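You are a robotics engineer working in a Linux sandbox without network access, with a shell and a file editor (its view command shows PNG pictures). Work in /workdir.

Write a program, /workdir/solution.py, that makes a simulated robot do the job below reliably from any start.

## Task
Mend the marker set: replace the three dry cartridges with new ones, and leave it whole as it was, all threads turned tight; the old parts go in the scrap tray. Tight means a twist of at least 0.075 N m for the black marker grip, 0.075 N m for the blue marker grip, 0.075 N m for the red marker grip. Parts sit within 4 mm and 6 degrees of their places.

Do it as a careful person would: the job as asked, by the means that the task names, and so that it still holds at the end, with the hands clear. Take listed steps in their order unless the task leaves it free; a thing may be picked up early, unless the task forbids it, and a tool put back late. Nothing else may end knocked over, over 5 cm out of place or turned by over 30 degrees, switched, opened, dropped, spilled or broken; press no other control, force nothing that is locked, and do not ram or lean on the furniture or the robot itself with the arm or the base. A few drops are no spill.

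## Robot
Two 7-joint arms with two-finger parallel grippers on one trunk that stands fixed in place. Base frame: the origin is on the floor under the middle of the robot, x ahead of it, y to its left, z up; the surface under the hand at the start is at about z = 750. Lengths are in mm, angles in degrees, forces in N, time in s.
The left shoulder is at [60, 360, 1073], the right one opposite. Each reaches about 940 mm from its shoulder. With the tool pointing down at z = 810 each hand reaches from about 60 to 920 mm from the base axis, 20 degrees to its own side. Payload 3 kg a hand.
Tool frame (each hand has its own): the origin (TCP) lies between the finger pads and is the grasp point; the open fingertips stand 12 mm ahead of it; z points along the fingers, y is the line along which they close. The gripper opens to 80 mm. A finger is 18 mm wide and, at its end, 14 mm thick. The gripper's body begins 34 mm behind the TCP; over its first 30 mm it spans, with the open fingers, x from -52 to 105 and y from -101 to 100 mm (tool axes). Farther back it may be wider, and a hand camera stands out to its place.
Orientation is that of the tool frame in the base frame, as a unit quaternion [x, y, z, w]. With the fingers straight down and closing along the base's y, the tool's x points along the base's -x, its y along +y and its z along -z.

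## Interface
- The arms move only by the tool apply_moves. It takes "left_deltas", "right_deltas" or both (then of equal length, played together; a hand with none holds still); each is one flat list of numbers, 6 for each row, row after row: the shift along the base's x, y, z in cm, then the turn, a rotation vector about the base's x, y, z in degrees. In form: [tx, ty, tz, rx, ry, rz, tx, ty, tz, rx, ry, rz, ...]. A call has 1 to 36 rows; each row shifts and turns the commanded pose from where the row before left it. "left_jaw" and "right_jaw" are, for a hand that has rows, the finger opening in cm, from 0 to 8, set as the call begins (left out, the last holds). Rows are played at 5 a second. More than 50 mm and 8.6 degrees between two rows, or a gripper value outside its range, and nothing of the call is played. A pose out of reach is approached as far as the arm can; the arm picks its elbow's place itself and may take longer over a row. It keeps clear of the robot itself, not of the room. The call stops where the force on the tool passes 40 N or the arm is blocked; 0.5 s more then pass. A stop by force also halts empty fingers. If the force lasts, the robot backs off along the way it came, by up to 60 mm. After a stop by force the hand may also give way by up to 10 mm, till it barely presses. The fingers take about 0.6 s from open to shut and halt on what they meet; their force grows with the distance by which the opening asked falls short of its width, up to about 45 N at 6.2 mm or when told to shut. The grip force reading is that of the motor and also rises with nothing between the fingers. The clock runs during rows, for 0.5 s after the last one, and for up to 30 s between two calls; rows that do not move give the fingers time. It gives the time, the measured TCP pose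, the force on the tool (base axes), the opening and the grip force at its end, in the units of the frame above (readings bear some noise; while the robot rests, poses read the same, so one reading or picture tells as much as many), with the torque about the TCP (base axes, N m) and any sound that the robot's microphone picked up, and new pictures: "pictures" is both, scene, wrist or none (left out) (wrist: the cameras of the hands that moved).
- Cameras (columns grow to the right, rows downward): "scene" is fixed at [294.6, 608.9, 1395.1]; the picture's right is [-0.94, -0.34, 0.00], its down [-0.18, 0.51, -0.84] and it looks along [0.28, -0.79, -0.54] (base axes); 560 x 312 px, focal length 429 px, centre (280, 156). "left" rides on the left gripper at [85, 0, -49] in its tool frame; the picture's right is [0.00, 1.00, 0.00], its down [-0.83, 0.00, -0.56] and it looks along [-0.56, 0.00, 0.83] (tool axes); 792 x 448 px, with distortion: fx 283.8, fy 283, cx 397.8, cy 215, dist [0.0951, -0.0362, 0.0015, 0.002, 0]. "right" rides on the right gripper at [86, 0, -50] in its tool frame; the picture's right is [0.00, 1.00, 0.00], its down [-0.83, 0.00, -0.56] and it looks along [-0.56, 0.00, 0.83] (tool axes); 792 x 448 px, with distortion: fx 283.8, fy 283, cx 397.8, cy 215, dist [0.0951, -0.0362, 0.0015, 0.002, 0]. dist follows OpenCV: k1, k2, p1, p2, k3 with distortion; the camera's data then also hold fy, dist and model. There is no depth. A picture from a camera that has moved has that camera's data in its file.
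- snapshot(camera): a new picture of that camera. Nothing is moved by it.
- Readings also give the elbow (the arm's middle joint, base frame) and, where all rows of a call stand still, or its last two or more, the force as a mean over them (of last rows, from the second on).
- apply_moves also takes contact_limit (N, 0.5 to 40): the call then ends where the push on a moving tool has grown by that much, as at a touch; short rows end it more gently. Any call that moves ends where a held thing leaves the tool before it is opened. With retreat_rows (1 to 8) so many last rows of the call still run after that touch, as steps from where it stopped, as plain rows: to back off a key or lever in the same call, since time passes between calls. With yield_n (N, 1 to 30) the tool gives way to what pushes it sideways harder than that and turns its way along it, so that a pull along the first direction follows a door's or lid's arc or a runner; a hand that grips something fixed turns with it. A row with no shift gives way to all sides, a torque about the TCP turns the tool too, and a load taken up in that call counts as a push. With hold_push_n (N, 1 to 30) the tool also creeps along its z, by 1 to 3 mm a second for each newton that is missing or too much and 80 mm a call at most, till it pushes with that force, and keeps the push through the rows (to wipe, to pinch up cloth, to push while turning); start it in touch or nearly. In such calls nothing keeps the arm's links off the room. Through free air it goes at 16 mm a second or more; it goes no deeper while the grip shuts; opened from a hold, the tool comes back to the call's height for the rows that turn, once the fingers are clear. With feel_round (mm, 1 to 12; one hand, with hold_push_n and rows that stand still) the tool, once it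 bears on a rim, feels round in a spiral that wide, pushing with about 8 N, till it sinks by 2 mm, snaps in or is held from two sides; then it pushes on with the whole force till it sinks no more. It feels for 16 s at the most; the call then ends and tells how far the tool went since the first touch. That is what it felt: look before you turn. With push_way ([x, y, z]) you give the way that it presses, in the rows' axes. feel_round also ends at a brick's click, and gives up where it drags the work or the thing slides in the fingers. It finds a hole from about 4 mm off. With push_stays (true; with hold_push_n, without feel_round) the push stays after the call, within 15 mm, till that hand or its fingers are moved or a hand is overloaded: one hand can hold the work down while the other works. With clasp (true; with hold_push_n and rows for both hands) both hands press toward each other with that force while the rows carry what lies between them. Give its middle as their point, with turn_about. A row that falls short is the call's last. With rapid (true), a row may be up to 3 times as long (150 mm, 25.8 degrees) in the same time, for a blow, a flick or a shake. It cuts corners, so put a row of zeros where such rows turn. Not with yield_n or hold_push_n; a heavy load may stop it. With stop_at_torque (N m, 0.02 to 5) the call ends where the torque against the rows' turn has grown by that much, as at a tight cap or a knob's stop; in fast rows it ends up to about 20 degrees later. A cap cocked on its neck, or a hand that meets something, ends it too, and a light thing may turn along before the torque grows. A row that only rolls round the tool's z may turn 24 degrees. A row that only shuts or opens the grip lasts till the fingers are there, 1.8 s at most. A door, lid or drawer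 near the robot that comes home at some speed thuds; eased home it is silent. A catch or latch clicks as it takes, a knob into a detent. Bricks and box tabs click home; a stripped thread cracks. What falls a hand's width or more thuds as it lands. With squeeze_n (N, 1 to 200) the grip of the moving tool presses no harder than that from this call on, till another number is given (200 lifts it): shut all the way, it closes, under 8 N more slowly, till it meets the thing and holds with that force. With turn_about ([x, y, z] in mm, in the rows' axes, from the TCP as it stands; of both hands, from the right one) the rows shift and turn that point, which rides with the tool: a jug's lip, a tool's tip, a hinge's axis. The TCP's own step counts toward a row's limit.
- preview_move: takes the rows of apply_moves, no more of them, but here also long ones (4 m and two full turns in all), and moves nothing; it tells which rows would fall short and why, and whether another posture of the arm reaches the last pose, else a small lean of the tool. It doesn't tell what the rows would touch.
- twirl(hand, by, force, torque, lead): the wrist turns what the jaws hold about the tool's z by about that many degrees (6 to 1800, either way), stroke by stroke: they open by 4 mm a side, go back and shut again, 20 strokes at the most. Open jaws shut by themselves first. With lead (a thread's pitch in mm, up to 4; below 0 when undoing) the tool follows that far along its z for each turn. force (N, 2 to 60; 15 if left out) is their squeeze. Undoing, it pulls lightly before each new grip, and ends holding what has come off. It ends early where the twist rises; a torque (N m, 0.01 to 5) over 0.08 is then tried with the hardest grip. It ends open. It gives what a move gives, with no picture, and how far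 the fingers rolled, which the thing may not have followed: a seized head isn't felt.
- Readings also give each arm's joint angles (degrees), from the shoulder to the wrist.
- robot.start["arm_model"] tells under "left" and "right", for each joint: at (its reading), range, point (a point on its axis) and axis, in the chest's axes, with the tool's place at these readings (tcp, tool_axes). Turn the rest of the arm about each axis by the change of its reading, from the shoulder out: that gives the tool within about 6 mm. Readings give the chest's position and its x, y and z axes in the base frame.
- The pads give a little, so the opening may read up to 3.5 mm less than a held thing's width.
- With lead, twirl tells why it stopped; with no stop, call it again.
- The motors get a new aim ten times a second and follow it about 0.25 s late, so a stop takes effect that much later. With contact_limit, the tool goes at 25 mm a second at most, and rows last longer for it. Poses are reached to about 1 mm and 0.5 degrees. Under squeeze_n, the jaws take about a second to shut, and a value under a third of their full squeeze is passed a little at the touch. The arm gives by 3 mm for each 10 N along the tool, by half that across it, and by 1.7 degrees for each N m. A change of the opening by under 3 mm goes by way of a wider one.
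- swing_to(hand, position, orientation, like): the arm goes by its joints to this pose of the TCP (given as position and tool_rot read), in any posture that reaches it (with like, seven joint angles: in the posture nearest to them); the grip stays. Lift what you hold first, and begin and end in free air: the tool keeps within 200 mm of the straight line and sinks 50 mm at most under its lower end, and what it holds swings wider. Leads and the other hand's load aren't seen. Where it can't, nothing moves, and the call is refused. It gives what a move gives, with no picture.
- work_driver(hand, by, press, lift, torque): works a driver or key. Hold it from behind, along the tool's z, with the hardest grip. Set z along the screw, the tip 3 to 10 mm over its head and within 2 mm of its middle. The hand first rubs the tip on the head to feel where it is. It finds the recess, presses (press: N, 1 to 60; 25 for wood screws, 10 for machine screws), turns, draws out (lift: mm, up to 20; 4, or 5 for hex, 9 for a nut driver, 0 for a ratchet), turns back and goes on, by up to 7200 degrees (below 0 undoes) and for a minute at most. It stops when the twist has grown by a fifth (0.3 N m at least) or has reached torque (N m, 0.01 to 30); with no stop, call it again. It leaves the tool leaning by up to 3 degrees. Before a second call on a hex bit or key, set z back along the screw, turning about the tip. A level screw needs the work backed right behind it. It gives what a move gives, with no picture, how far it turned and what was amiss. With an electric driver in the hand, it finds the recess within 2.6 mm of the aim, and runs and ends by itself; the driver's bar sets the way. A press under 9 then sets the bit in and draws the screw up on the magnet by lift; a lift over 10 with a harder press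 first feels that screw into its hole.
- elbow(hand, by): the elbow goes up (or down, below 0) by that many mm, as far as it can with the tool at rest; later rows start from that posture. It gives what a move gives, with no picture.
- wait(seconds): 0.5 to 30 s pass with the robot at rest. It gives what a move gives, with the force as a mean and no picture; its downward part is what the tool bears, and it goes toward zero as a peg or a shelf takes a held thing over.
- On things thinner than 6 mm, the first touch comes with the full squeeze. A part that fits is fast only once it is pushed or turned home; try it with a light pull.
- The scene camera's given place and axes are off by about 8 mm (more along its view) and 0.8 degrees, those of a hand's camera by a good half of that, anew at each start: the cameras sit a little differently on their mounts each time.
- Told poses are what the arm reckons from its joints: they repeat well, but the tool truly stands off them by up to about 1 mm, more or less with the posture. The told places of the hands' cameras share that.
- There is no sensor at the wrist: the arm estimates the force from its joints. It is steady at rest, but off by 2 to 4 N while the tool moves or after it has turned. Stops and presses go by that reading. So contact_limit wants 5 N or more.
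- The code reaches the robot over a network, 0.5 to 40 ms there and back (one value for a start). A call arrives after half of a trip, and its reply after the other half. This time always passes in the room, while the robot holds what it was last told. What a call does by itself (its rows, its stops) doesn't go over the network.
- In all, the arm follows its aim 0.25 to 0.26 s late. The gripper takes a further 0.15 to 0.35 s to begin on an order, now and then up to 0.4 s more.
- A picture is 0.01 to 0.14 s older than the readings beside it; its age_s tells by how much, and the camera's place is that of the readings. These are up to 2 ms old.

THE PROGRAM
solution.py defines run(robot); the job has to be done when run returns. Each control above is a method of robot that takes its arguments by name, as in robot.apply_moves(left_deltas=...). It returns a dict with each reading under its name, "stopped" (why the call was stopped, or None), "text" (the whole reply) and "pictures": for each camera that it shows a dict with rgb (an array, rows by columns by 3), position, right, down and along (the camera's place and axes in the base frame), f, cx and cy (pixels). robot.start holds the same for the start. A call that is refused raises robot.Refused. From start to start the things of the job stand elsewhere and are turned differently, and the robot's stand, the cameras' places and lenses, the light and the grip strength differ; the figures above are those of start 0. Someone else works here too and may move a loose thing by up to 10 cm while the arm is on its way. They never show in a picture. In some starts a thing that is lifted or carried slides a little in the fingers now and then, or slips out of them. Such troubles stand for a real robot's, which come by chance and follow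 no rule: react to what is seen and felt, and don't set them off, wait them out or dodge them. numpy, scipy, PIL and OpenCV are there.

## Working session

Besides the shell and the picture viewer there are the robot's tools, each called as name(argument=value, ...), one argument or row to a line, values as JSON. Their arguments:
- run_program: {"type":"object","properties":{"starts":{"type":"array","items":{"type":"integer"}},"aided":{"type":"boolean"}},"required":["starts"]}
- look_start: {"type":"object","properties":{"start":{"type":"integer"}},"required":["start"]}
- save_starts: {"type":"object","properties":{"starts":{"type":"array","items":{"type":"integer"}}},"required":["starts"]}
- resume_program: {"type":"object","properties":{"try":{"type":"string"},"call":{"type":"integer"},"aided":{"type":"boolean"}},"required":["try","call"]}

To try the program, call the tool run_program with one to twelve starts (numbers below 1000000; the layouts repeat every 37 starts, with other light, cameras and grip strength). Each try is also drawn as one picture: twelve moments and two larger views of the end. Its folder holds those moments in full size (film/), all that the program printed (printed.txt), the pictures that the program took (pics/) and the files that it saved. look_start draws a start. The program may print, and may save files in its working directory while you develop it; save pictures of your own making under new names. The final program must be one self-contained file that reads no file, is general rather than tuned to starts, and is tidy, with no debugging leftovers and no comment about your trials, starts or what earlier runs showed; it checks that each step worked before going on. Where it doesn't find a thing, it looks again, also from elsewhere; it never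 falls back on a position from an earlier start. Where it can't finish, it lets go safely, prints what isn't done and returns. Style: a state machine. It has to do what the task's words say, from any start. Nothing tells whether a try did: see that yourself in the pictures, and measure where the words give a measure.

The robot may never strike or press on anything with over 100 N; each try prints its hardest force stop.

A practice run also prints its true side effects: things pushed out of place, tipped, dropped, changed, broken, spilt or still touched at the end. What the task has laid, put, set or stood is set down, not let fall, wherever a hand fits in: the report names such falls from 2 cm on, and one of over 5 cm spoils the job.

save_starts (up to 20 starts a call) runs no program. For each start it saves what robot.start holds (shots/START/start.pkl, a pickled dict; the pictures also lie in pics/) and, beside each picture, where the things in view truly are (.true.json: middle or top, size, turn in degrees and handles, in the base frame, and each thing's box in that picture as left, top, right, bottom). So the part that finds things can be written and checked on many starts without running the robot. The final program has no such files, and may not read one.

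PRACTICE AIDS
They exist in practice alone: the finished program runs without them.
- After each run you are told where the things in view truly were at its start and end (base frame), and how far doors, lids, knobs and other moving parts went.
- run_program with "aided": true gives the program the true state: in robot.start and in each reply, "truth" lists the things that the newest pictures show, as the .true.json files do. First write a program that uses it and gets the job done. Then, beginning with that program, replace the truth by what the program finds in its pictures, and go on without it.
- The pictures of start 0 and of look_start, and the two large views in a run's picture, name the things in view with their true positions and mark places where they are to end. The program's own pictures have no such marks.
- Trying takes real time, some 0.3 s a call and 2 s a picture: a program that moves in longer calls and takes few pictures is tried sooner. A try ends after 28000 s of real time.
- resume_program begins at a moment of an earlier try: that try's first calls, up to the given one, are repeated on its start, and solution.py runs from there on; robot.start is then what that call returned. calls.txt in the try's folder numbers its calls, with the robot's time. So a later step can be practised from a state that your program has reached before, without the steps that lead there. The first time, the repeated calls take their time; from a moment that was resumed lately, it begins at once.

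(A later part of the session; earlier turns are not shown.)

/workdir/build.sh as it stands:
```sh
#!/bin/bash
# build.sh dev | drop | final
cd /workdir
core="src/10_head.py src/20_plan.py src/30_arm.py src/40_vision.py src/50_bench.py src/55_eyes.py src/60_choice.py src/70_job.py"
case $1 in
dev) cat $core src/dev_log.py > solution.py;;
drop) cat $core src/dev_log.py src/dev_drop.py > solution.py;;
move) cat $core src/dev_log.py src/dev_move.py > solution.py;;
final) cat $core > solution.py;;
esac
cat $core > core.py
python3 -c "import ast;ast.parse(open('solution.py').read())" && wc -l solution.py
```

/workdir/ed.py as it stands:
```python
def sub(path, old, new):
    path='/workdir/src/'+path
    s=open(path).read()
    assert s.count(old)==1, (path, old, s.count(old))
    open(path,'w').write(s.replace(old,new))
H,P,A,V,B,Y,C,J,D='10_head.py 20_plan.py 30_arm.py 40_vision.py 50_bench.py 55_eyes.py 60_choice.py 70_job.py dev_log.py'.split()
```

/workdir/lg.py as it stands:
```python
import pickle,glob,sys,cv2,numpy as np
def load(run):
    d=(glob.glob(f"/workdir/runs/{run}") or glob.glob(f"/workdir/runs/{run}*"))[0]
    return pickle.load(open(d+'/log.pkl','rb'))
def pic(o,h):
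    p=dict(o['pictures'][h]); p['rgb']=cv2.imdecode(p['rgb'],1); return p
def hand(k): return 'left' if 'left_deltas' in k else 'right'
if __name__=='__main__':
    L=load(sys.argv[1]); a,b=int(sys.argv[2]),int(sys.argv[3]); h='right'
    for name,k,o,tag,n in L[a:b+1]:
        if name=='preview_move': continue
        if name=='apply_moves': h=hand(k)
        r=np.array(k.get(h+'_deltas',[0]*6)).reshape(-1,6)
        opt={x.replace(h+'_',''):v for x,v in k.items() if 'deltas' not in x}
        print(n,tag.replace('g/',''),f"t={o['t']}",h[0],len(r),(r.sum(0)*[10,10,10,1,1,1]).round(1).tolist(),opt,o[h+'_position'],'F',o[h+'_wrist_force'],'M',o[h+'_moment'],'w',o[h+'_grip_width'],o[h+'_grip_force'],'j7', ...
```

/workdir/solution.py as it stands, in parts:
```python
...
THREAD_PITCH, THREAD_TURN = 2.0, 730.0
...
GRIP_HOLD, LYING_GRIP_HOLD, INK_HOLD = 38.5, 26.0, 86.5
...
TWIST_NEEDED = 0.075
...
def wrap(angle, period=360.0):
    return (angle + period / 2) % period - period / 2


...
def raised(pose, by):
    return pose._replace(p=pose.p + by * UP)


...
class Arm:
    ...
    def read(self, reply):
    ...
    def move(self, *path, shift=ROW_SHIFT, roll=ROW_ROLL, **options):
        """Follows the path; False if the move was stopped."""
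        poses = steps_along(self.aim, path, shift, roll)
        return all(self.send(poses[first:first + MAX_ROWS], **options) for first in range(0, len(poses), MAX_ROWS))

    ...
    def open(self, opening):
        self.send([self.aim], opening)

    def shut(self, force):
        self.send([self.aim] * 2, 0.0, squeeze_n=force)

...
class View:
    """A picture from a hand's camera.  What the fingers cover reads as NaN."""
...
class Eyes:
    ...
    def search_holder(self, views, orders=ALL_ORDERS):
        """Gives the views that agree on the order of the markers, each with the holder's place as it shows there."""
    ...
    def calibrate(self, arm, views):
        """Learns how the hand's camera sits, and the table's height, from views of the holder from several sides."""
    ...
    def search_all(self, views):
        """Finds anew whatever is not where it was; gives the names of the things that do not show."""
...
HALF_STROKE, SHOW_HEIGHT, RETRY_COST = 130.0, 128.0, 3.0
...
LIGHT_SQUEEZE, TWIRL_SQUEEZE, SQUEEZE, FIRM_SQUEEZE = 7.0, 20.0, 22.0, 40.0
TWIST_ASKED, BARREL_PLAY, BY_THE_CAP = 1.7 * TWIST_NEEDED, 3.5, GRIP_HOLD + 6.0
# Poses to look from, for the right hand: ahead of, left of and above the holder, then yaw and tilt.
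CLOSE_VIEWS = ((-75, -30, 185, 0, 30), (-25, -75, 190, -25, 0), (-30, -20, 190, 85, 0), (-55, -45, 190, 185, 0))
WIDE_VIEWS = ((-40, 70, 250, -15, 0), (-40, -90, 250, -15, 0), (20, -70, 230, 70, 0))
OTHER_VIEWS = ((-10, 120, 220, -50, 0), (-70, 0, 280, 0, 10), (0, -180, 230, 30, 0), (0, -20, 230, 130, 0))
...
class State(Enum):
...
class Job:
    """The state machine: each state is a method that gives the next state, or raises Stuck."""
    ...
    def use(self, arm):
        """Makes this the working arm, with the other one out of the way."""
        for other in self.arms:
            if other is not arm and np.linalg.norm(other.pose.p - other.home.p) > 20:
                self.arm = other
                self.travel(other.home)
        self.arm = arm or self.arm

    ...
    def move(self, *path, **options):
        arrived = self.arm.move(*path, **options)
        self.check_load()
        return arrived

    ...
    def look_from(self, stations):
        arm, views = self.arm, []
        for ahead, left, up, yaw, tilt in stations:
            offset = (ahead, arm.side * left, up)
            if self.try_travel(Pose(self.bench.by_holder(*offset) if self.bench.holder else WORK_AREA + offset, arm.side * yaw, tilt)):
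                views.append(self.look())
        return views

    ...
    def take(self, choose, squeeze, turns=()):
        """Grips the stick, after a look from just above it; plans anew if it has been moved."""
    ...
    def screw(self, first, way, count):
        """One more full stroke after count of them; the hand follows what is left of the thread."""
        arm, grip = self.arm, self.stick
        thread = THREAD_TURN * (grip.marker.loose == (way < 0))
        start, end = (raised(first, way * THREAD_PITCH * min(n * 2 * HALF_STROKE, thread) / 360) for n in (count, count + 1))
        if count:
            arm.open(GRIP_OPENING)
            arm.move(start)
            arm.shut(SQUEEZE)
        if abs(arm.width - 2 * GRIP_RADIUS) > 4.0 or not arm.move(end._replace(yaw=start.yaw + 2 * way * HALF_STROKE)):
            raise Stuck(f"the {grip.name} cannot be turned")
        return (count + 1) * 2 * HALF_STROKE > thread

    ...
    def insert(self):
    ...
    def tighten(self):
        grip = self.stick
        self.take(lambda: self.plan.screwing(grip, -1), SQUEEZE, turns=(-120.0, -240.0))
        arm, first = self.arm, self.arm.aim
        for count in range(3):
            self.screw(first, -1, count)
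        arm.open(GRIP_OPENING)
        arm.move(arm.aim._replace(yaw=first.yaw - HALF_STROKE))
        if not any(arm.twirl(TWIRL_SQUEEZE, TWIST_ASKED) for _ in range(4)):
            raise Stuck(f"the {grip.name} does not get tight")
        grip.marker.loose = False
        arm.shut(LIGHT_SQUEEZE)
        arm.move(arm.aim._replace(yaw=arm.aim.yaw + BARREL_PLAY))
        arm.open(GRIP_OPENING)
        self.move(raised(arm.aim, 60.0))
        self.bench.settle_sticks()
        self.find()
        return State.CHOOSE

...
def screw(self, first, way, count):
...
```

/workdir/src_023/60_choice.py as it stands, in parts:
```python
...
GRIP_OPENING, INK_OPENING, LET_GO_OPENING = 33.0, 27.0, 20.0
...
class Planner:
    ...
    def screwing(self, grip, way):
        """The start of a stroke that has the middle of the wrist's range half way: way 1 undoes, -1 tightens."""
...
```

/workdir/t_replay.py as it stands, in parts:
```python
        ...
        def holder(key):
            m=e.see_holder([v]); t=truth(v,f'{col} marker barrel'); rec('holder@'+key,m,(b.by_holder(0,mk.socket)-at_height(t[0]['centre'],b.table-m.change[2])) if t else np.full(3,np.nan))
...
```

run_program(
  starts=[36,50,100],
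  aided=true,
)

```text
start 36: the program ran to its end; ended at 708 s after 442 calls; force stops 0; side effects: none; picture: runs/026_start36/film.png
truly, at the start (base frame, mm): black marker barrel middle [679.0, -47.0, 792.0], turned -90.0 degrees; ink cartridge middle [766.0, -89.0, 802.0], turned -114.0 degrees; blue marker barrel middle [679.0, -105.0, 792.0], turned -90.0 degrees; ink cartridge middle [801.0, -10.0, 802.0], turned -114.0 degrees; red marker barrel middle [679.0, -163.0, 792.0], turned -90.0 degrees; ink cartridge middle [784.0, -50.0, 802.0], turned -114.0 degrees; black marker grip middle [679.0, -47.0, 854.0], turned -90.0 degrees; black marker cap middle [679.0, -47.0, 876.0], turned -90.0 degrees; blue marker grip middle [679.0, -105.0, 854.0], turned -90.0 degrees; blue marker cap middle [679.0, -105.0, 876.0], turned -90.0 degrees; red marker grip middle [679.0, -163.0, 854.0], turned -90.0 degrees; red marker cap middle [679.0, -163.0, 876.0], turned -90.0 degrees; scrap tray top [789.0, -251.0, 754.0], turned -91.0 degrees; refill holder middle [675.0, -105.0, 767.0], turned -90.0 degrees; cartridge holder middle [796.0, -55.0, 765.0], turned -114.0 degrees
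truly, at the end (base frame, mm): black marker barrel middle [679.0, -47.0, 792.0], turned -91.0 degrees; ink cartridge middle [678.0, -47.0, 806.0], turned -105.0 degrees; blue marker barrel middle [678.0, -105.0, 792.0], turned -91.0 degrees; ink cartridge middle [678.0, -105.0, 806.0], turned 12.0 degrees; red marker barrel middle [677.0, -163.0, 792.0], turned -87.0 degrees; ink cartridge middle [676.0, -163.0, 806.0], turned -141.0 degrees; black marker grip middle [679.0, -47.0, 854.0], turned -154.0 degrees; black marker cap middle [679.0, -47.0, 876.0], turned -154.0 degrees; blue marker grip middle [678.0, -105.0, 854.0], turned 165.0 degrees; blue marker cap middle [678.0, -105.0, 876.0], turned 165.0 degrees; red marker grip middle [677.0, -163.0, 854.0], turned 162.0 degrees; red marker cap middle [677.0, -163.0, 876.0], turned 162.0 degrees; dry cartridge middle [780.0, -249.0, 760.0], turned 180.0 degrees; dry cartridge middle [797.0, -249.0, 760.0], turned 179.0 degrees; dry cartridge middle [815.0, -249.0, 760.0], turned 180.0 degrees; scrap tray top [789.0, -250.0, 754.0], turned -91.0 degrees
 792.0 [678.0, -104.0, 855.0] yaw -94.0 10.0   #373 t=None blue.grip:tighten/tighten/screw  ['taken'] p=None w=None

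   stroke 2   r p [ 678.7 -104.1  861.1] yaw -63 F [-5.4, -1.4, 3.3] M [0.22, -0.37, 0.07] [[679.0, -163.0], [679.0, -105.0], [679.0, -47.0]] z 792.0 [678.0, -105.0, 854.0] yaw -96.0 160.0   #377 t=None blue.grip:tighten/tighten  ['taken'] p=None w=None

   twirl 12.0 r p [ 678.5 -103.   859.9] yaw 50 F [-1.9, -0.7, -0.7] M [0.12, -0.11, -0.01] [[679.0, -163.0], [679.0, -105.0], [679.0, -47.0]] z 792.0 [679.0, -105.0, 854.0] yaw -93.0 163.0   #383 t=None blue.grip:tighten  ['taken'] p=None w=None

   left       r p [ 678.3 -103.1  920. ] yaw 53 F [-1.6, -0.8, 1.2] M [0.14, 0.06, -0.15] [[679.0, -163.0], [679.0, -105.0], [679.0, -47.0]] z 792.0 [679.0, -105.0, 854.0] yaw -90.0 166.0 FETC.redg#383 FIT.redg#390 TIGH.redg#397   #409 t=None red.grip:tighten/tighten/screw  ['taken'] p=None w=None

   gripped    r p [ 677.4 -161.7  864.7] yaw 193 F [-0.6, 0.4, -0.5] M [0.13, -0.13, 0.03] [[678.0, -163.0], [679.0, -105.0], [679.0, -47.0]] z 792.0 [678.0, -163.0, 858.0] yaw -89.0 163.0   #411 t=None red.grip:tighten/tighten/screw  ['taken'] p=None w=None

   stroke 0   r p [ 678.4 -162.2  863.2] yaw -68 F [-6.8, 1.0, -0.4] M [0.08, -0.8, 0.25] [[678.0, -163.0], [679.0, -105.0], [679.0, -47.0]] z 792.0 [678.0, -162.0, 856.0] yaw -94.0 -97.0   #416 t=None red.grip:tighten/tighten/screw  ['taken'] p=None w=None

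   stroke 1   r p [ 678.3 -161.6  861.9] yaw -67 F [-9.4, -0.4, 2.0] M [0.36, -0.86, 0.35] [[678.0, -163.0], [679.0, -105.0], [679.0, -47.0]] z 792.0 [678.0, -162.0, 855.0] yaw -94.0 5.0   #421 t=None red.grip:tighten/tighten/screw  ['taken'] p=None w=None

   stroke 2   r p [ 677.6 -162.7  861. ] yaw -67 F [-9.4, -2.2, 1.8] M [0.35, -0.73, 0.29] [[677.0, -163.0], [678.0, -105.0], [679.0, -47.0]] z 792.0 [677.0, -162.0, 854.0] yaw -98.0 152.0   #425 t=None red.grip:tighten/tighten  ['taken'] p=None w=None

   twirl 9.0  r p [ 677.7 -161.4  860.8] yaw 49 F [-5.8, 2.5, -2.1] M [-0.07, -0.51, 0.13] [[677.0, -163.0], [678.0, -105.0], [679.0, -47.0]] z 792.0 [677.0, -163.0, 854.0] yaw -91.0 159.0   #431 t=None red.grip:tighten  ['taken'] p=None w=None

   left       r p [ 677.6 -161.7  921.1] yaw 52 F [-4.6, 0.3, -1.3] M [0.04, -0.36, -0.04] [[677.0, -163.0], [678.0, -105.0], [679.0, -47.0]] z 792.0 [677.0, -163.0, 854.0] yaw -87.0 162.0 INSP.#431 red marker: mended
blue marker: mended
black marker: mended
calls 442 robot time 708.4 real 1128 cpu 41

start 50: the program ran to its end; ended at 719 s after 438 calls; force stops 0; side effects: none; picture: runs/026_start50/film.png
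truly, at the start (base frame, mm): black marker barrel middle [579.0, 53.0, 792.0], turned -90.0 degrees; ink cartridge middle [656.0, 7.0, 802.0], turned -83.0 degrees; blue marker barrel middle [579.0, -5.0, 792.0], turned -90.0 degrees; ink cartridge middle [646.0, 93.0, 802.0], turned -83.0 degrees; red marker barrel middle [579.0, -63.0, 792.0], turned -90.0 degrees; ink cartridge middle [651.0, 50.0, 802.0], turned -83.0 degrees; black marker grip middle [579.0, 53.0, 854.0], turned -90.0 degrees; black marker cap middle [579.0, 53.0, 876.0], turned -90.0 degrees; blue marker grip middle [579.0, -5.0, 854.0], turned -90.0 degrees; blue marker cap middle [579.0, -5.0, 876.0], turned -90.0 degrees; red marker grip middle [579.0, -63.0, 854.0], turned -90.0 degrees; red marker cap middle [579.0, -63.0, 876.0], turned -90.0 degrees; scrap tray top [663.0, -187.0, 754.0], turned -100.0 degrees; refill holder middle [575.0, -5.0, 767.0], turned -90.0 degrees; scrap tray middle [663.0, -187.0, 761.0], turned -100.0 degrees; cartridge holder middle [665.0, 52.0, 765.0], turned -83.0 degrees
truly, at the end (base frame, mm): black marker barrel middle [579.0, 53.0, 792.0], turned -91.0 degrees; blue marker barrel middle [578.0, -5.0, 792.0], turned -90.0 degrees; red marker barrel middle [576.0, -63.0, 792.0], turned -91.0 degrees; ink cartridge middle [576.0, -64.0, 806.0], turned -84.0 degrees; black marker grip middle [579.0, 53.0, 854.0], turned -97.0 degrees; black marker cap middle [579.0, 53.0, 876.0], turned -97.0 degrees; blue marker grip middle [578.0, -5.0, 854.0], turned 152.0 degrees; blue marker cap middle [578.0, -5.0, 876.0], turned 152.0 degrees; red marker grip middle [576.0, -63.0, 854.0], turned 75.0 degrees; red marker cap middle [576.0, -63.0, 876.0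], turned 75.0 degrees; dry cartridge middle [669.0, -184.0, 760.0], turned 171.0 degrees; dry cartridge middle [690.0, -188.0, 760.0], turned 170.0 degrees; dry cartridge middle [636.0, -178.0, 760.0], turned 169.0 degrees; scrap tray top [664.0, -186.0, 754.0], turned -101.0 degrees; scrap tray middle [664.0, -186.0, 761.0], turned -101.0 degrees
truly, parts that move: pen tin lid turns from 0 (shut) to 172 (open) degrees: -0 at the start, -0 to -0 on the way, -0 at the end
F [4.2, -0.2, 4.4] M [-0.09, 0.2, -0.32] [[579.0, -63.0], [579.0, -5.0], [579.0, 53.0]] z 792.0 [578.0, -4.0, 855.0] yaw -94.0 -5.0   #363 t=None blue.grip:tighten/tighten/screw  ['taken'] p=None w=None

   stroke 2   r p [578.5  -4.7 860.8] yaw -50 F [3.0, -0.1, 4.3] M [-0.09, 0.16, -0.17] [[579.0, -63.0], [579.0, -5.0], [579.0, 53.0]] z 792.0 [579.0, -5.0, 854.0] yaw -96.0 146.0   #367 t=None blue.grip:tighten/tighten  ['taken'] p=None w=None

   twirl 2.0  r p [578.2  -5.  861. ] yaw 66 F [1.0, 1.7, 1.6] M [-0.22, 0.02, -0.04] [[579.0, -63.0], [579.0, -5.0], [579.0, 53.0]] z 792.0 [579.0, -5.0, 854.0] yaw -93.0 150.0   #373 t=None blue.grip:tighten  ['taken'] p=None w=None

   left       r p [578.5  -5.4 921. ] yaw 69 F [1.5, -0.7, 1.9] M [0.22, 0.12, -0.1] [[579.0, -63.0], [579.0, -5.0], [579.0, 53.0]] z 792.0 [579.0, -5.0, 854.0] yaw -89.0 153.0 FETC.redg#373 FIT.redg#382 TIGH.redg#391   #405 t=None red.grip:tighten/tighten/screw  ['taken'] p=None w=None

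   gripped    r p [577.6 -63.  864.3] yaw 205 F [-0.9, -0.1, -0.7] M [0.01, -0.08, 0.05] [[578.0, -63.0], [579.0, -5.0], [579.0, 53.0]] z 792.0 [578.0, -62.0, 858.0] yaw -90.0 78.0   #407 t=None red.grip:tighten/tighten/screw  ['taken'] p=None w=None

   stroke 0   r p [578.4 -62.9 863.3] yaw -56 F [3.8, -0.1, 1.3] M [-0.36, 0.04, -0.21] [[579.0, -63.0], [579.0, -5.0], [579.0, 53.0]] z 792.0 [578.0, -62.0, 856.0] yaw -94.0 177.0   #412 t=None red.grip:tighten/tighten/screw  ['taken'] p=None w=None

   stroke 1   r p [578.  -62.1 861.9] yaw -55 F [2.1, 0.4, 0.8] M [-0.2, 0.02, -0.17] [[579.0, -63.0], [579.0, -5.0], [579.0, 53.0]] z 792.0 [578.0, -62.0, 855.0] yaw -93.0 -82.0   #417 t=None red.grip:tighten/tighten/screw  ['taken'] p=None w=None

   stroke 2   r p [577.5 -63.8 860.9] yaw -56 F [5.2, -2.2, 1.5] M [-0.4, 0.36, -0.13] [[576.0, -63.0], [578.0, -5.0], [579.0, 53.0]] z 792.0 [576.0, -62.0, 854.0] yaw -98.0 68.0   #421 t=None red.grip:tighten/tighten  ['taken'] p=None w=None

   twirl 9.0  r p [577.5 -61.7 860.6] yaw 63 F [1.6, 0.7, -1.0] M [-0.07, 0.1, -0.05] [[576.0, -63.0], [578.0, -5.0], [579.0, 53.0]] z 792.0 [576.0, -63.0, 854.0] yaw -94.0 72.0   #427 t=None red.grip:tighten  ['taken'] p=None w=None

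   left       r p [577.4 -61.6 920.5] yaw 66 F [0.2, 1.7, 0.0] M [-0.22, -0.07, 0.06] [[576.0, -63.0], [578.0, -5.0], [579.0, 53.0]] z 792.0 [576.0, -63.0, 854.0] yaw -91.0 75.0 INSP.#427 red marker: mended
blue marker: mended
black marker: mended
calls 438 robot time 718.8 real 1129 cpu 43

start 100: the program ran to its end; ended at 677 s after 431 calls; force stops 0; side effects: none; picture: runs/026_start100/film.png
truly, at the start (base frame, mm): black marker barrel middle [729.0, 53.0, 792.0], turned -90.0 degrees; ink cartridge middle [814.0, 57.0, 802.0], turned -78.0 degrees; blue marker barrel middle [729.0, -5.0, 792.0], turned -90.0 degrees; ink cartridge middle [795.0, 141.0, 802.0], turned -78.0 degrees; red marker barrel middle [729.0, -63.0, 792.0], turned -90.0 degrees; ink cartridge middle [805.0, 99.0, 802.0], turned -78.0 degrees; black marker grip middle [729.0, 53.0, 854.0], turned -90.0 degrees; black marker cap middle [729.0, 53.0, 876.0], turned -90.0 degrees; blue marker grip middle [729.0, -5.0, 854.0], turned -90.0 degrees; blue marker cap middle [729.0, -5.0, 876.0], turned -90.0 degrees; red marker grip middle [729.0, -63.0, 854.0], turned -90.0 degrees; red marker cap middle [729.0, -63.0, 876.0], turned -90.0 degrees; scrap tray top [813.0, -174.0, 754.0], turned -90.0 degrees
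truly, at the end (base frame, mm): black marker barrel middle [729.0, 53.0, 792.0], turned -89.0 degrees; blue marker barrel middle [729.0, -5.0, 792.0], turned -88.0 degrees; ink cartridge middle [728.0, -5.0, 806.0], turned -77.0 degrees; red marker barrel middle [729.0, -63.0, 792.0], turned -89.0 degrees; ink cartridge middle [729.0, -62.0, 806.0], turned -86.0 degrees; black marker grip middle [729.0, 53.0, 854.0], turned -65.0 degrees; black marker cap middle [729.0, 53.0, 876.0], turned -65.0 degrees; blue marker grip middle [729.0, -5.0, 854.0], turned 131.0 degrees; blue marker cap middle [729.0, -5.0, 876.0], turned 131.0 degrees; red marker grip middle [729.0, -63.0, 854.0], turned 167.0 degrees; red marker cap middle [729.0, -63.0, 876.0], turned 167.0 degrees; dry cartridge middle [803.0, -171.0, 760.0], turned 178.0 degrees; dry cartridge middle [836.0, -177.0, 760.0], turned 165.0 degrees; dry cartridge middle [787.0, -169.0, 760.0], turned 179.0 degrees; scrap tray top [813.0, -172.0, 754.0], turned -91.0 degrees
 -57 F [2.1, 0.3, 1.6] M [0.36, 0.17, 0.93] [[729.0, -63.0], [729.0, -5.0], [729.0, 53.0]] z 792.0 [729.0, -5.0, 855.0] yaw -95.0 -30.0   #360 t=None blue.grip:tighten/tighten/screw  ['taken'] p=None w=None

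   stroke 2   r p [728.8  -5.1 862.2] yaw -57 F [2.6, 2.2, 0.2] M [0.28, 0.3, 1.09] [[729.0, -63.0], [729.0, -5.0], [729.0, 53.0]] z 792.0 [729.0, -5.0, 854.0] yaw -97.0 122.0   #364 t=None blue.grip:tighten/tighten  ['taken'] p=None w=None

   twirl 2.0  r p [729.2  -5.7 862.8] yaw 65 F [1.8, 0.7, 0.4] M [0.13, 0.3, 0.35] [[729.0, -63.0], [729.0, -5.0], [729.0, 53.0]] z 792.0 [729.0, -5.0, 854.0] yaw -92.0 128.0   #370 t=None blue.grip:tighten  ['taken'] p=None w=None

   left       r p [728.6  -5.6 922.8] yaw 69 F [0.6, 1.2, 0.5] M [0.04, -0.07, 0.32] [[729.0, -63.0], [729.0, -5.0], [729.0, 53.0]] z 792.0 [729.0, -5.0, 854.0] yaw -88.0 131.0 FETC.redg#370 FIT.redg#377 TIGH.redg#386   #398 t=None red.grip:tighten/tighten/screw  ['taken'] p=None w=None

   gripped    r p [727.8 -62.6 865.1] yaw 199 F [0.2, -0.2, -0.7] M [-0.05, -0.02, 0.0] [[729.0, -63.0], [729.0, -5.0], [729.0, 53.0]] z 792.0 [728.0, -62.0, 858.0] yaw -90.0 167.0   #400 t=None red.grip:tighten/tighten/screw  ['taken'] p=None w=None

   stroke 0   r p [728.2 -62.6 864. ] yaw -61 F [2.5, 1.0, -3.6] M [0.43, -0.2, 1.0] [[728.0, -63.0], [729.0, -5.0], [729.0, 53.0]] z 793.0 [728.0, -62.0, 857.0] yaw -93.0 -92.0   #405 t=None red.grip:tighten/tighten/screw  ['taken'] p=None w=None

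   stroke 1   r p [727.8 -63.  863.4] yaw -61 F [3.4, -0.4, -1.9] M [0.64, 0.05, 0.7] [[728.0, -63.0], [729.0, -5.0], [729.0, 53.0]] z 792.0 [728.0, -62.0, 855.0] yaw -93.0 11.0   #410 t=None red.grip:tighten/tighten/screw  ['taken'] p=None w=None

   stroke 2   r p [728.1 -61.8 862. ] yaw -61 F [1.0, -0.8, -1.3] M [0.52, -0.03, 0.87] [[729.0, -63.0], [729.0, -5.0], [729.0, 53.0]] z 792.0 [729.0, -63.0, 854.0] yaw -96.0 160.0   #414 t=None red.grip:tighten/tighten  ['taken'] p=None w=None

   twirl 12.0 r p [727.2 -63.3 861.4] yaw 51 F [-0.4, -1.8, -3.1] M [0.18, -0.01, 0.31] [[729.0, -63.0], [729.0, -5.0], [729.0, 53.0]] z 792.0 [729.0, -63.0, 854.0] yaw -92.0 164.0   #420 t=None red.grip:tighten  ['taken'] p=None w=None

   left       r p [727.  -63.3 921.8] yaw 55 F [0.2, -0.8, -3.0] M [0.19, -0.09, 0.48] [[729.0, -63.0], [729.0, -5.0], [729.0, 53.0]] z 792.0 [729.0, -63.0, 854.0] yaw -89.0 167.0 INSP.#420 red marker: mended
blue marker: mended
black marker: mended
calls 431 robot time 676.9 real 1041 cpu 38
```

```bash
cd /workdir && cat > t_twist.py <<'EOF'
"""twist left in the wrist at the end of each tightening stroke: reading held minus reading with the fingers opened"""
from lg import *
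import os
rows=[]
for run in sys.argv[1:]:
    run=os.path.basename(run)
    try: L=[x for x in load(run) if x[0]!='snapshot']
    except Exception: continue
    cur=[]
    for i,(name,k,o,tag,n) in enumerate(L[:-1]):
        if name=='apply_moves' and 'tighten' in tag and tag.endswith('screw') :
            h=hand(k); r=np.array(k[h+'_deltas']).reshape(-1,6).sum(0)
            if r[5]<-10 and L[i+1][1].get(h+'_jaw'):
                cur.append((o[h+'_moment'][2]-L[i+1][2][h+'_moment'][2],o[h+'_grip_force']))
        if name=='twirl' and cur:
            if len(cur)==3: rows.append((run,tag,[c[0] for c in cur],cur[-1][1],o.get('fingers rolled')))
            cur=[]
A=np.array([r[2] for r in rows]); G=np.array([r[3] for r in rows])
print(len(A)); print('percentiles 0 5 25 50 75 95 100')
for j in range(3): print('stroke',j,np.percentile(A[:,j],[0,5,25,50,75,95,100]).round(2))
print('grip',np.percentile(G,[0,5,25,50,75,95,100]))
print('rolled',sorted(r[4] for r in rows))
for r in sorted(rows,key=lambda r:r[2][2])[:8]: print(r[0],r[1],np.round(r[2],2),r[3],r[4])
EOF
python3 t_twist.py runs/01[5-9]* runs/02[0-36]*
```

```text
212
percentiles 0 5 25 50 75 95 100
stroke 0 [-0.32 -0.08 -0.02  0.01  0.04  0.1   0.29]
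stroke 1 [-0.21 -0.09 -0.02  0.01  0.04  0.09  0.31]
stroke 2 [-0.13 -0.01  0.07  0.11  0.17  0.24  0.4 ]
grip [15.5   17.055 18.9   20.1   21.225 22.845 23.4  ]
rolled [1.0, 1.0, 1.0, 2.0, 2.0, 2.0, 2.0, 2.0, 2.0, 2.0, 2.0, 2.0, 2.0, 2.0, 2.0, 2.0, 2.0, 2.0, 2.0, 2.0, 2.0, 2.0, 2.0, 2.0, 2.0, 2.0, 2.0, 2.0, 2.0, 2.0, 2.0, 2.0, 2.0, 2.0, 2.0, 2.0, 2.0, 2.0, 2.0, 2.0, 2.0, 2.0, 2.0, 2.0, 2.0, 2.0, 2.0, 2.0, 2.0, 2.0, 2.0, 2.0, 2.0, 2.0, 2.0, 2.0, 2.0, 2.0, 2.0, 2.0, 2.0, 2.0, 2.0, 2.0, 2.0, 2.0, 2.0, 2.0, 2.0, 2.0, 2.0, 2.0, 2.0, 2.0, 2.0, 2.0, 2.0, 2.0, 2.0, 2.0, 2.0, 2.0, 2.0, 2.0, 2.0, 2.0, 2.0, 2.0, 2.0, 2.0, 2.0, 2.0, 2.0, 2.0, 2.0, 2.0, 2.0, 2.0, 2.0, 2.0, 2.0, 2.0, 2.0, 2.0, 2.0, 2.0, 2.0, 2.0, 2.0, 2.0, 2.0, 2.0, 2.0, 2.0, 2.0, 2.0, 2.0, 2.0, 2.0, 2.0, 2.0, 2.0, 2.0, 2.0, 2.0, 2.0, 2.0, 2.0, 2.0, 2.0, 2.0, 2.0, 2.0, 2.0, 2.0, 2.0, 2.0, 2.0, 2.0, 2.0, 2.0, 2.0, 2.0, 3.0, 3.0, 3.0, 3.0, 3.0, 3.0, 3.0, 3.0, 3.0, 3.0, 3.0, 3.0, 3.0, 3.0, 3.0, 9.0, 9.0, 9.0, 9.0, 9.0, 9.0, 9.0, 9.0, 9.0, 9.0, 9.0, 9.0, 9.0, 9.0, 9.0, 9.0, 9.0, 9.0, 9.0, 9.0, 9.0, 9.0, 9.0, 9.0, 12.0, 12.0, 12.0, 12.0, 12.0, 12.0, 12.0, 12.0, 12.0, 12.0, 12.0, 12.0, 18.0, 18.0, 18.0, 18.0, 18.0, 18.0, 18.0, 18.0, 18.0, 18.0, 20.0, 20.0, 20.0, 22.0, 22.0, 22.0, 22.0, 23.0]
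015_start0 blue:tighten [-0.01  0.06 -0.13] 19.2 12.0
015_start2 red:tighten [-0.05  0.07 -0.07] 19.0 2.0
016_start17 blue:tighten [ 0.05  0.01 -0.06] 19.2 2.0
026_start36 blue.grip:tighten/tighten [ 0.07  0.04 -0.04] 17.4 12.0
022_start98 blue.grip:tighten [ 0.07 -0.11 -0.03] 21.2 2.0
022_start96 blue.grip:tighten [-0.03  0.01 -0.02] 20.3 9.0
019_start78 black.grip:tighten [ 0.1  -0.09 -0.02] 19.8 2.0
019_start78 blue.grip:tighten [ 0.04  0.02 -0.02] 19.0 12.0
```

```bash
cd /workdir && cat > src/exp_break.py <<'EOF'


def survey(self):
    views = [View(self.robot.start["pictures"][arm.name], arm) for arm in self.arms]
    self.eyes.search_holder(views)
    self.use(self.arms[0])
    self.eyes.calibrate(self.arm, self.look_from(CLOSE_VIEWS))
    self.eyes.search_all(self.look_from(WIDE_VIEWS))
    self.arms[1].camera_error = np.zeros(6)
    self.plan.arms = self.arms[:1]
    self.surveyed = True
    grip = self.stick = self.bench.markers[1].grip
    c = grip.marker.colour
    self.take(lambda: self.plan.screwing(grip, -1), 5.0, turns=(-120.0, -240.0))
    arm, first = self.arm, self.arm.aim
    raw = self.robot._r

    def rel():
        T = {t["name"]: t for t in raw.snapshot(camera=arm.name).get("truth") or []}
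        return wrap(T[f"{c} marker grip"]["yaw"] - T[f"{c} marker barrel"]["yaw"])

    def at(yaw, z=0.0):
        return raised(first, z)._replace(yaw=first.yaw + yaw)

    def test(what):
        arm.open(GRIP_OPENING)
        arm.move(at(-260.0))
        r0, out, yaw = rel(), [], -250.0
        for F in (5, 7, 9, 11, 13, 15, 17, 20, 23, 27, 32, 40):
            arm.shut(F)
            g = arm.reply[arm.name + "_grip_force"]
            yaw += 14.0
            arm.move(at(yaw), roll=7.0)
            r = rel()
            out.append(f"{g:.0f}:{r - r0:.0f}")
            if abs(r - r0) > 5:
                break
        print(f"\n{what:26s} rel {r0:.0f} ", " ".join(out), end="")
        arm.shut(FIRM_SQUEEZE)
        arm.move(at(0.0, 0.9))

    def seat(F):
        arm.open(GRIP_OPENING)
        arm.shut(F)
        arm.move(at(-260.0))
        arm.open(GRIP_OPENING)

    def twirl(T):
        arm.move(at(-130.0))
        ok = arm.twirl(TWIRL_SQUEEZE, T)
        return f"twirl {T} {ok} {arm.reply.get('fingers rolled')}"

    test("as found")
    seat(22.0); test("22 " + twirl(TWIST_ASKED))
    seat(22.0); test("22 only")
    seat(9.0); test("9 only")
    seat(9.0); test("9 " + twirl(0.075))
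    seat(9.0); test("9 " + twirl(TWIST_ASKED))
    seat(9.0); test("9 " + twirl(0.2))
    seat(14.0); test("14 " + twirl(TWIST_ASKED))
    seat(9.0)
    self.move(raised(first, 60.0))
    print()
    return State.END
Job.survey = survey
EOF
./build.sh dev && cat src/exp_break.py >> solution.py && python3 -c "import ast;ast.parse(open('solution.py').read())"; grep -n "self.arms" src/60_choice.py | head
```

```text
1877 solution.py
108:        self.bench, self.arms, self.refused, self.failed = bench, arms, [], []
146:        for arm in self.arms:
186:                                   100.0, excess(40, room, 3), tips=False) for other in self.arms], 0)
213:        for arm, (hold, extra) in product(self.arms, holds_for(stick)):
```

run_program(
  starts=[36,50,100,0],
  aided=true,
)

```text
start 36: the program ran to its end; ended at 349 s after 216 calls; force stops 0; side effects: none; picture: runs/027_start36/film.png
truly, at the start (base frame, mm): black marker barrel middle [679.0, -47.0, 792.0], turned -90.0 degrees; ink cartridge middle [766.0, -89.0, 802.0], turned -114.0 degrees; blue marker barrel middle [679.0, -105.0, 792.0], turned -90.0 degrees; ink cartridge middle [801.0, -10.0, 802.0], turned -114.0 degrees; red marker barrel middle [679.0, -163.0, 792.0], turned -90.0 degrees; ink cartridge middle [784.0, -50.0, 802.0], turned -114.0 degrees; black marker grip middle [679.0, -47.0, 854.0], turned -90.0 degrees; black marker cap middle [679.0, -47.0, 876.0], turned -90.0 degrees; blue marker grip middle [679.0, -105.0, 854.0], turned -90.0 degrees; blue marker cap middle [679.0, -105.0, 876.0], turned -90.0 degrees; red marker grip middle [679.0, -163.0, 854.0], turned -90.0 degrees; red marker cap middle [679.0, -163.0, 876.0], turned -90.0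 degrees; scrap tray top [789.0, -251.0, 754.0], turned -91.0 degrees; refill holder middle [675.0, -105.0, 767.0], turned -90.0 degrees; cartridge holder middle [796.0, -55.0, 765.0], turned -114.0 degrees
truly, at the end (base frame, mm): black marker barrel middle [679.0, -47.0, 792.0], turned -90.0 degrees; ink cartridge middle [766.0, -89.0, 802.0], turned -114.0 degrees; blue marker barrel middle [679.0, -105.0, 792.0], turned -94.0 degrees; ink cartridge middle [801.0, -10.0, 802.0], turned -114.0 degrees; red marker barrel middle [679.0, -163.0, 792.0], turned -90.0 degrees; ink cartridge middle [784.0, -50.0, 802.0], turned -114.0 degrees; black marker grip middle [679.0, -47.0, 854.0], turned -90.0 degrees; black marker cap middle [679.0, -47.0, 876.0], turned -90.0 degrees; blue marker grip middle [679.0, -105.0, 854.0], turned -94.0 degrees; blue marker cap middle [679.0, -105.0, 876.0], turned -94.0 degrees; red marker grip middle [679.0, -163.0, 854.0], turned -90.0 degrees; red marker cap middle [679.0, -163.0, 876.0], turned -90.0 degrees; scrap tray top [789.0, -251.0, 754.0], turned -91.0 degrees; refill holder middle [675.0, -105.0, 767.0], turned -90.0 degrees; cartridge holder middle [796.0, -55.0, 765.0], turned -114.0 degrees; scrap tray middle [789.0, -251.0, 761.0], turned -91.0 degrees

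as found                   rel 0  5:0 6:0 8:0 10:11
22 twirl 0.1275 True 2.0   rel 0  4:0 6:0 8:1 10:11
22 only                    rel 0  5:0 6:0 9:0 10:12
9 only                     rel 0  4:0 6:0 8:0 10:12
9 twirl 0.075 True 2.0     rel 0  4:0 6:0 8:1 11:11
9 twirl 0.1275 True 2.0    rel 0  5:0 7:0 8:0 10:13
9 twirl 0.2 True 2.0       rel 0  3:0 6:0 8:0 9:12
14 twirl 0.1275 True 2.0   rel 0  4:0 6:0 8:1 10:12
red marker: its dry cartridge is not in the tray, it has no new cartridge
blue marker: its dry cartridge is not in the tray, it has no new cartridge
black marker: its dry cartridge is not in the tray, it has no new cartridge
calls 176 robot time 349.4 real 536 cpu 14

start 50: the program ran to its end; ended at 360 s after 228 calls; force stops 0; side effects: none; picture: runs/027_start50/film.png
truly, at the start (base frame, mm): black marker barrel middle [579.0, 53.0, 792.0], turned -90.0 degrees; ink cartridge middle [656.0, 7.0, 802.0], turned -83.0 degrees; blue marker barrel middle [579.0, -5.0, 792.0], turned -90.0 degrees; ink cartridge middle [646.0, 93.0, 802.0], turned -83.0 degrees; red marker barrel middle [579.0, -63.0, 792.0], turned -90.0 degrees; ink cartridge middle [651.0, 50.0, 802.0], turned -83.0 degrees; black marker grip middle [579.0, 53.0, 854.0], turned -90.0 degrees; black marker cap middle [579.0, 53.0, 876.0], turned -90.0 degrees; blue marker grip middle [579.0, -5.0, 854.0], turned -90.0 degrees; blue marker cap middle [579.0, -5.0, 876.0], turned -90.0 degrees; red marker grip middle [579.0, -63.0, 854.0], turned -90.0 degrees; red marker cap middle [579.0, -63.0, 876.0], turned -90.0 degrees; scrap tray top [663.0, -187.0, 754.0], turned -100.0 degrees; refill holder middle [575.0, -5.0, 767.0], turned -90.0 degrees;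 scrap tray middle [663.0, -187.0, 761.0], turned -100.0 degrees; cartridge holder middle [665.0, 52.0, 765.0], turned -83.0 degrees
truly, at the end (base frame, mm): black marker barrel middle [579.0, 53.0, 792.0], turned -90.0 degrees; ink cartridge middle [656.0, 7.0, 802.0], turned -83.0 degrees; blue marker barrel middle [579.0, -5.0, 792.0], turned -95.0 degrees; ink cartridge middle [646.0, 93.0, 802.0], turned -83.0 degrees; red marker barrel middle [578.0, -63.0, 792.0], turned -90.0 degrees; ink cartridge middle [651.0, 50.0, 802.0], turned -83.0 degrees; black marker grip middle [579.0, 53.0, 854.0], turned -90.0 degrees; black marker cap middle [579.0, 53.0, 876.0], turned -90.0 degrees; blue marker grip middle [579.0, -5.0, 854.0], turned -96.0 degrees; blue marker cap middle [579.0, -5.0, 876.0], turned -96.0 degrees; red marker grip middle [578.0, -63.0, 854.0], turned -90.0 degrees; red marker cap middle [578.0, -63.0, 876.0], turned -90.0 degrees; scrap tray top [663.0, -187.0, 754.0], turned -100.0 degrees; refill holder middle [575.0, -5.0, 767.0], turned -90.0 degrees; cartridge holder middle [665.0, 52.0, 765.0], turned -83.0 degrees; scrap tray middle [663.0, -187.0, 761.0], turned -100.0 degrees
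truly, parts that move: pen tin lid turns from 0 (shut) to 172 (open) degrees: -0 at the start, -0 to -0 on the way, -0 at the end

as found                   rel 0  5:0 6:0 7:0 9:1 11:7
22 twirl 0.1275 True 2.0   rel 0  3:0 5:0 7:1 8:0 10:7
22 only                    rel 0  4:0 7:0 7:0 9:0 11:6
9 only                     rel -1  4:1 7:1 10:10
9 twirl 0.075 True 3.0     rel 0  4:0 5:0 6:4 8:4 11:7
9 twirl 0.1275 True 2.0    rel 0  5:0 7:0 8:0 8:0 11:7
9 twirl 0.2 True 12.0      rel 0  5:0 6:0 8:0 8:0 11:8
14 twirl 0.1275 True 2.0   rel 0  4:0 6:0 10:10
red marker: its dry cartridge is not in the tray, it has no new cartridge
blue marker: its dry cartridge is not in the tray, it has no new cartridge
black marker: its dry cartridge is not in the tray, it has no new cartridge
calls 184 robot time 359.7 real 597 cpu 18

start 100: the program ran to its end; ended at 334 s after 216 calls; force stops 0; side effects: none; picture: runs/027_start100/film.png
truly, at the start (base frame, mm): black marker barrel middle [729.0, 53.0, 792.0], turned -90.0 degrees; ink cartridge middle [814.0, 57.0, 802.0], turned -78.0 degrees; blue marker barrel middle [729.0, -5.0, 792.0], turned -90.0 degrees; ink cartridge middle [795.0, 141.0, 802.0], turned -78.0 degrees; red marker barrel middle [729.0, -63.0, 792.0], turned -90.0 degrees; ink cartridge middle [805.0, 99.0, 802.0], turned -78.0 degrees; black marker grip middle [729.0, 53.0, 854.0], turned -90.0 degrees; black marker cap middle [729.0, 53.0, 876.0], turned -90.0 degrees; blue marker grip middle [729.0, -5.0, 854.0], turned -90.0 degrees; blue marker cap middle [729.0, -5.0, 876.0], turned -90.0 degrees; red marker grip middle [729.0, -63.0, 854.0], turned -90.0 degrees; red marker cap middle [729.0, -63.0, 876.0], turned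 -90.0 degrees; scrap tray top [813.0, -174.0, 754.0], turned -90.0 degrees
truly, at the end (base frame, mm): black marker barrel middle [729.0, 53.0, 792.0], turned -91.0 degrees; ink cartridge middle [814.0, 57.0, 802.0], turned -78.0 degrees; blue marker barrel middle [728.0, -5.0, 792.0], turned -96.0 degrees; ink cartridge middle [795.0, 141.0, 802.0], turned -78.0 degrees; red marker barrel middle [727.0, -63.0, 792.0], turned -91.0 degrees; ink cartridge middle [805.0, 99.0, 802.0], turned -78.0 degrees; black marker grip middle [729.0, 53.0, 854.0], turned -91.0 degrees; black marker cap middle [729.0, 53.0, 876.0], turned -91.0 degrees; blue marker grip middle [728.0, -5.0, 854.0], turned -96.0 degrees; blue marker cap middle [728.0, -5.0, 876.0], turned -96.0 degrees; red marker grip middle [727.0, -63.0, 854.0], turned -91.0 degrees; red marker cap middle [727.0, -63.0, 876.0], turned -91.0 degrees; scrap tray top [813.0, -174.0, 754.0], turned -90.0 degrees; refill holder middle [724.0, -5.0, 767.0], turned -91.0 degrees; cartridge holder middle [818.0, 102.0, 765.0], turned -78.0 degrees; scrap tray middle [813.0, -174.0, 761.0], turned -90.0 degrees

as found                   rel 0  5:0 7:0 9:0 11:14
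22 twirl 0.1275 True 3.0   rel 0  6:0 6:0 9:0 11:14
22 only                    rel 0  4:0 6:0 8:0 12:14
9 only                     rel 0  5:0 7:0 9:4 11:18
9 twirl 0.075 True 2.0     rel 0  6:0 6:0 8:4 11:18
9 twirl 0.1275 True 3.0    rel 0  7:0 6:0 9:1 11:15
9 twirl 0.2 True 2.0       rel 0  4:0 7:0 9:1 11:15
14 twirl 0.1275 True 2.0   rel 0  4:0 6:0 9:3 11:16
red marker: its dry cartridge is not in the tray, it has no new cartridge
blue marker: its dry cartridge is not in the tray, it has no new cartridge
black marker: its dry cartridge is not in the tray, it has no new cartridge
calls 176 robot time 333.8 real 533 cpu 18

start 0: the program ran to its end; ended at 374 s after 253 calls; force stops 0; side effects: none; picture: runs/027_start0/film.png
truly, at the start (base frame, mm): black marker barrel middle [579.0, 53.0, 792.0], turned -90.0 degrees; ink cartridge middle [692.0, 41.0, 802.0], turned -88.0 degrees; blue marker barrel middle [579.0, -5.0, 792.0], turned -90.0 degrees; ink cartridge middle [689.0, 127.0, 802.0], turned -88.0 degrees; red marker barrel middle [579.0, -63.0, 792.0], turned -90.0 degrees; ink cartridge middle [691.0, 84.0, 802.0], turned -88.0 degrees; black marker grip middle [579.0, 53.0, 854.0], turned -90.0 degrees; black marker cap middle [579.0, 53.0, 876.0], turned -90.0 degrees; blue marker grip middle [579.0, -5.0, 854.0], turned -90.0 degrees; blue marker cap middle [579.0, -5.0, 876.0], turned -90.0 degrees; red marker grip middle [579.0, -63.0, 854.0], turned -90.0 degrees; red marker cap middle [579.0, -63.0, 876.0], turned -90.0 degrees; scrap tray top [606.0, -204.0, 754.0], turned -68.0 degrees; scrap tray middle [606.0, -204.0, 761.0], turned -68.0 degrees; refill holder middle [575.0, -5.0, 767.0], turned -90.0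 degrees; cartridge holder middle [705.0, 85.0, 765.0], turned -88.0 degrees
truly, at the end (base frame, mm): black marker barrel middle [579.0, 53.0, 792.0], turned -90.0 degrees; ink cartridge middle [692.0, 41.0, 802.0], turned -88.0 degrees; blue marker barrel middle [578.0, -5.0, 792.0], turned -96.0 degrees; ink cartridge middle [689.0, 127.0, 802.0], turned -88.0 degrees; red marker barrel middle [578.0, -63.0, 792.0], turned -90.0 degrees; ink cartridge middle [691.0, 84.0, 802.0], turned -88.0 degrees; black marker grip middle [579.0, 53.0, 854.0], turned -90.0 degrees; black marker cap middle [579.0, 53.0, 876.0], turned -90.0 degrees; blue marker grip middle [578.0, -5.0, 854.0], turned -89.0 degrees; blue marker cap middle [578.0, -5.0, 876.0], turned -89.0 degrees; red marker grip middle [578.0, -63.0, 854.0], turned -90.0 degrees; red marker cap middle [578.0, -63.0, 876.0], turned -90.0 degrees; scrap tray top [606.0, -204.0, 754.0], turned -68.0 degrees; refill holder middle [574.0, -5.0, 767.0], turned -91.0 degrees; cartridge holder middle [705.0, 85.0, 765.0], turned -88.0 degrees; scrap tray middle [606.0, -204.0, 761.0], turned -68.0 degrees
truly, parts that move: pen tin lid turns from 0 (shut) to 172 (open) degrees: -0 at the start, -0 to -0 on the way, -0 at the end

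as found                   rel 0  6:0 6:0 8:0 9:1 13:7
22 twirl 0.1275 True 3.0   rel 0  5:0 8:0 6:0 11:0 10:1 13:1 17:6
22 only                    rel 0  5:0 7:0 6:0 11:0 9:0 14:0 14:6
9 only                     rel 0  5:0 8:0 6:0 7:0 12:8
9 twirl 0.075 True 2.0     rel 0  6:0 7:0 8:1 10:0 13:8
9 twirl 0.1275 True 2.0    rel 0  5:0 7:0 8:0 10:0 13:8
9 twirl 0.2 True 70.0      rel 0  5:0 7:0 6:0 11:0 13:8
14 twirl 0.1275 True 3.0   rel 0  6:0 7:0 8:1 10:0 13:7
red marker: its dry cartridge is not in the tray, it has no new cartridge
blue marker: its dry cartridge is not in the tray, it has no new cartridge
black marker: its dry cartridge is not in the tray, it has no new cartridge
calls 201 robot time 374.5 real 628 cpu 16
```

```bash
cd /workdir && cp -r src src_024 && grep -n "HALF_STROKE" src/*.py | grep -v "exp_\|dev_" && cat > /tmp/e.py <<'EOF'
import sys; sys.path.insert(0,'/workdir')
from ed import *
sub(J,'''TWIST_ASKED, BARREL_PLAY, BY_THE_CAP = 1.7 * TWIST_NEEDED, 3.5, GRIP_HOLD + 6.0
''','''TWIST_ASKED, BARREL_PLAY, BY_THE_CAP = 1.7 * TWIST_NEEDED, 3.5, GRIP_HOLD + 6.0
# Screwing on ends just past the seat: fingers that go on slipping round a seated grip would drag the holder.
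STROKES_ON, PAST_THE_SEAT = 3, 20.0
''')
sub(J,'''        thread = THREAD_TURN * (grip.marker.loose == (way < 0))
        start, end = (raised(first, way * THREAD_PITCH * min(n * 2 * HALF_STROKE, thread) / 360) for n in (count, count + 1))
''','''        thread = THREAD_TURN * (grip.marker.loose == (way < 0))
        stroke = 2 * HALF_STROKE if way > 0 else (THREAD_TURN + PAST_THE_SEAT) / STROKES_ON
        start, end = (raised(first, way * THREAD_PITCH * min(n * stroke, thread) / 360) for n in (count, count + 1))
''')
sub(J,'''end._replace(yaw=start.yaw + 2 * way * HALF_STROKE)):''','''end._replace(yaw=start.yaw + way * stroke)):''')
sub(J,'''        return (count + 1) * 2 * HALF_STROKE > thread''','''        return (count + 1) * stroke > thread''')
sub(J,'''        for count in range(3):
            self.screw(first, -1, count)''','''        for count in range(STROKES_ON):
            self.screw(first, -1, count)''')
sub(J,'''"""One more full stroke after count of them;''','''"""One more stroke after count of them;''')
EOF
python3 /tmp/e.py && ./build.sh final && diff solution.py solution_final_024.py; md5sum solution.py; cp solution.py solution_final_028.py
```

```text
src/60_choice.py:7:HALF_STROKE, SHOW_HEIGHT, RETRY_COST = 130.0, 128.0, 3.0
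src/60_choice.py:148:            start = middle._replace(yaw=middle.yaw - way * HALF_STROKE)
src/70_job.py:216:        start, end = (raised(first, way * THREAD_PITCH * min(n * 2 * HALF_STROKE, thread) / 360) for n in (count, count + 1))
src/70_job.py:221:        if abs(arm.width - 2 * GRIP_RADIUS) > 4.0 or not arm.move(end._replace(yaw=start.yaw + 2 * way * HALF_STROKE)):
src/70_job.py:223:        return (count + 1) * 2 * HALF_STROKE > thread
src/70_job.py:372:        arm.move(arm.aim._replace(yaw=first.yaw - HALF_STROKE))
1723 solution.py
1297,1298d1296
< # Screwing on ends just past the seat: fingers that go on slipping round a seated grip would drag the holder.
< STROKES_ON, PAST_THE_SEAT = 3, 20.0
1505c1503
<         """One more stroke after count of them; the hand follows what is left of the thread."""
---
>         """One more full stroke after count of them; the hand follows what is left of the thread."""
1508,1509c1506
<         stroke = 2 * HALF_STROKE if way > 0 else (THREAD_TURN + PAST_THE_SEAT) / STROKES_ON
<         start, end = (raised(first, way * THREAD_PITCH * min(n * stroke, thread) / 360) for n in (count, count + 1))
---
>         start, end = (raised(first, way * THREAD_PITCH * min(n * 2 * HALF_STROKE, thread) / 360) for n in (count, count + 1))
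1514c1511
<         if abs(arm.width - 2 * GRIP_RADIUS) > 4.0 or not arm.move(end._replace(yaw=start.yaw + way * stroke)):
---
>         if abs(arm.width - 2 * GRIP_RADIUS) > 4.0 or not arm.move(end._replace(yaw=start.yaw + 2 * way * HALF_STROKE)):
1516c1513
<         return (count + 1) * stroke > thread
---
>         return (count + 1) * 2 * HALF_STROKE > thread
1662c1659
<         for count in range(STROKES_ON):
---
>         for count in range(3):
3e7382c7623582540d17343518781fca  solution.py
```

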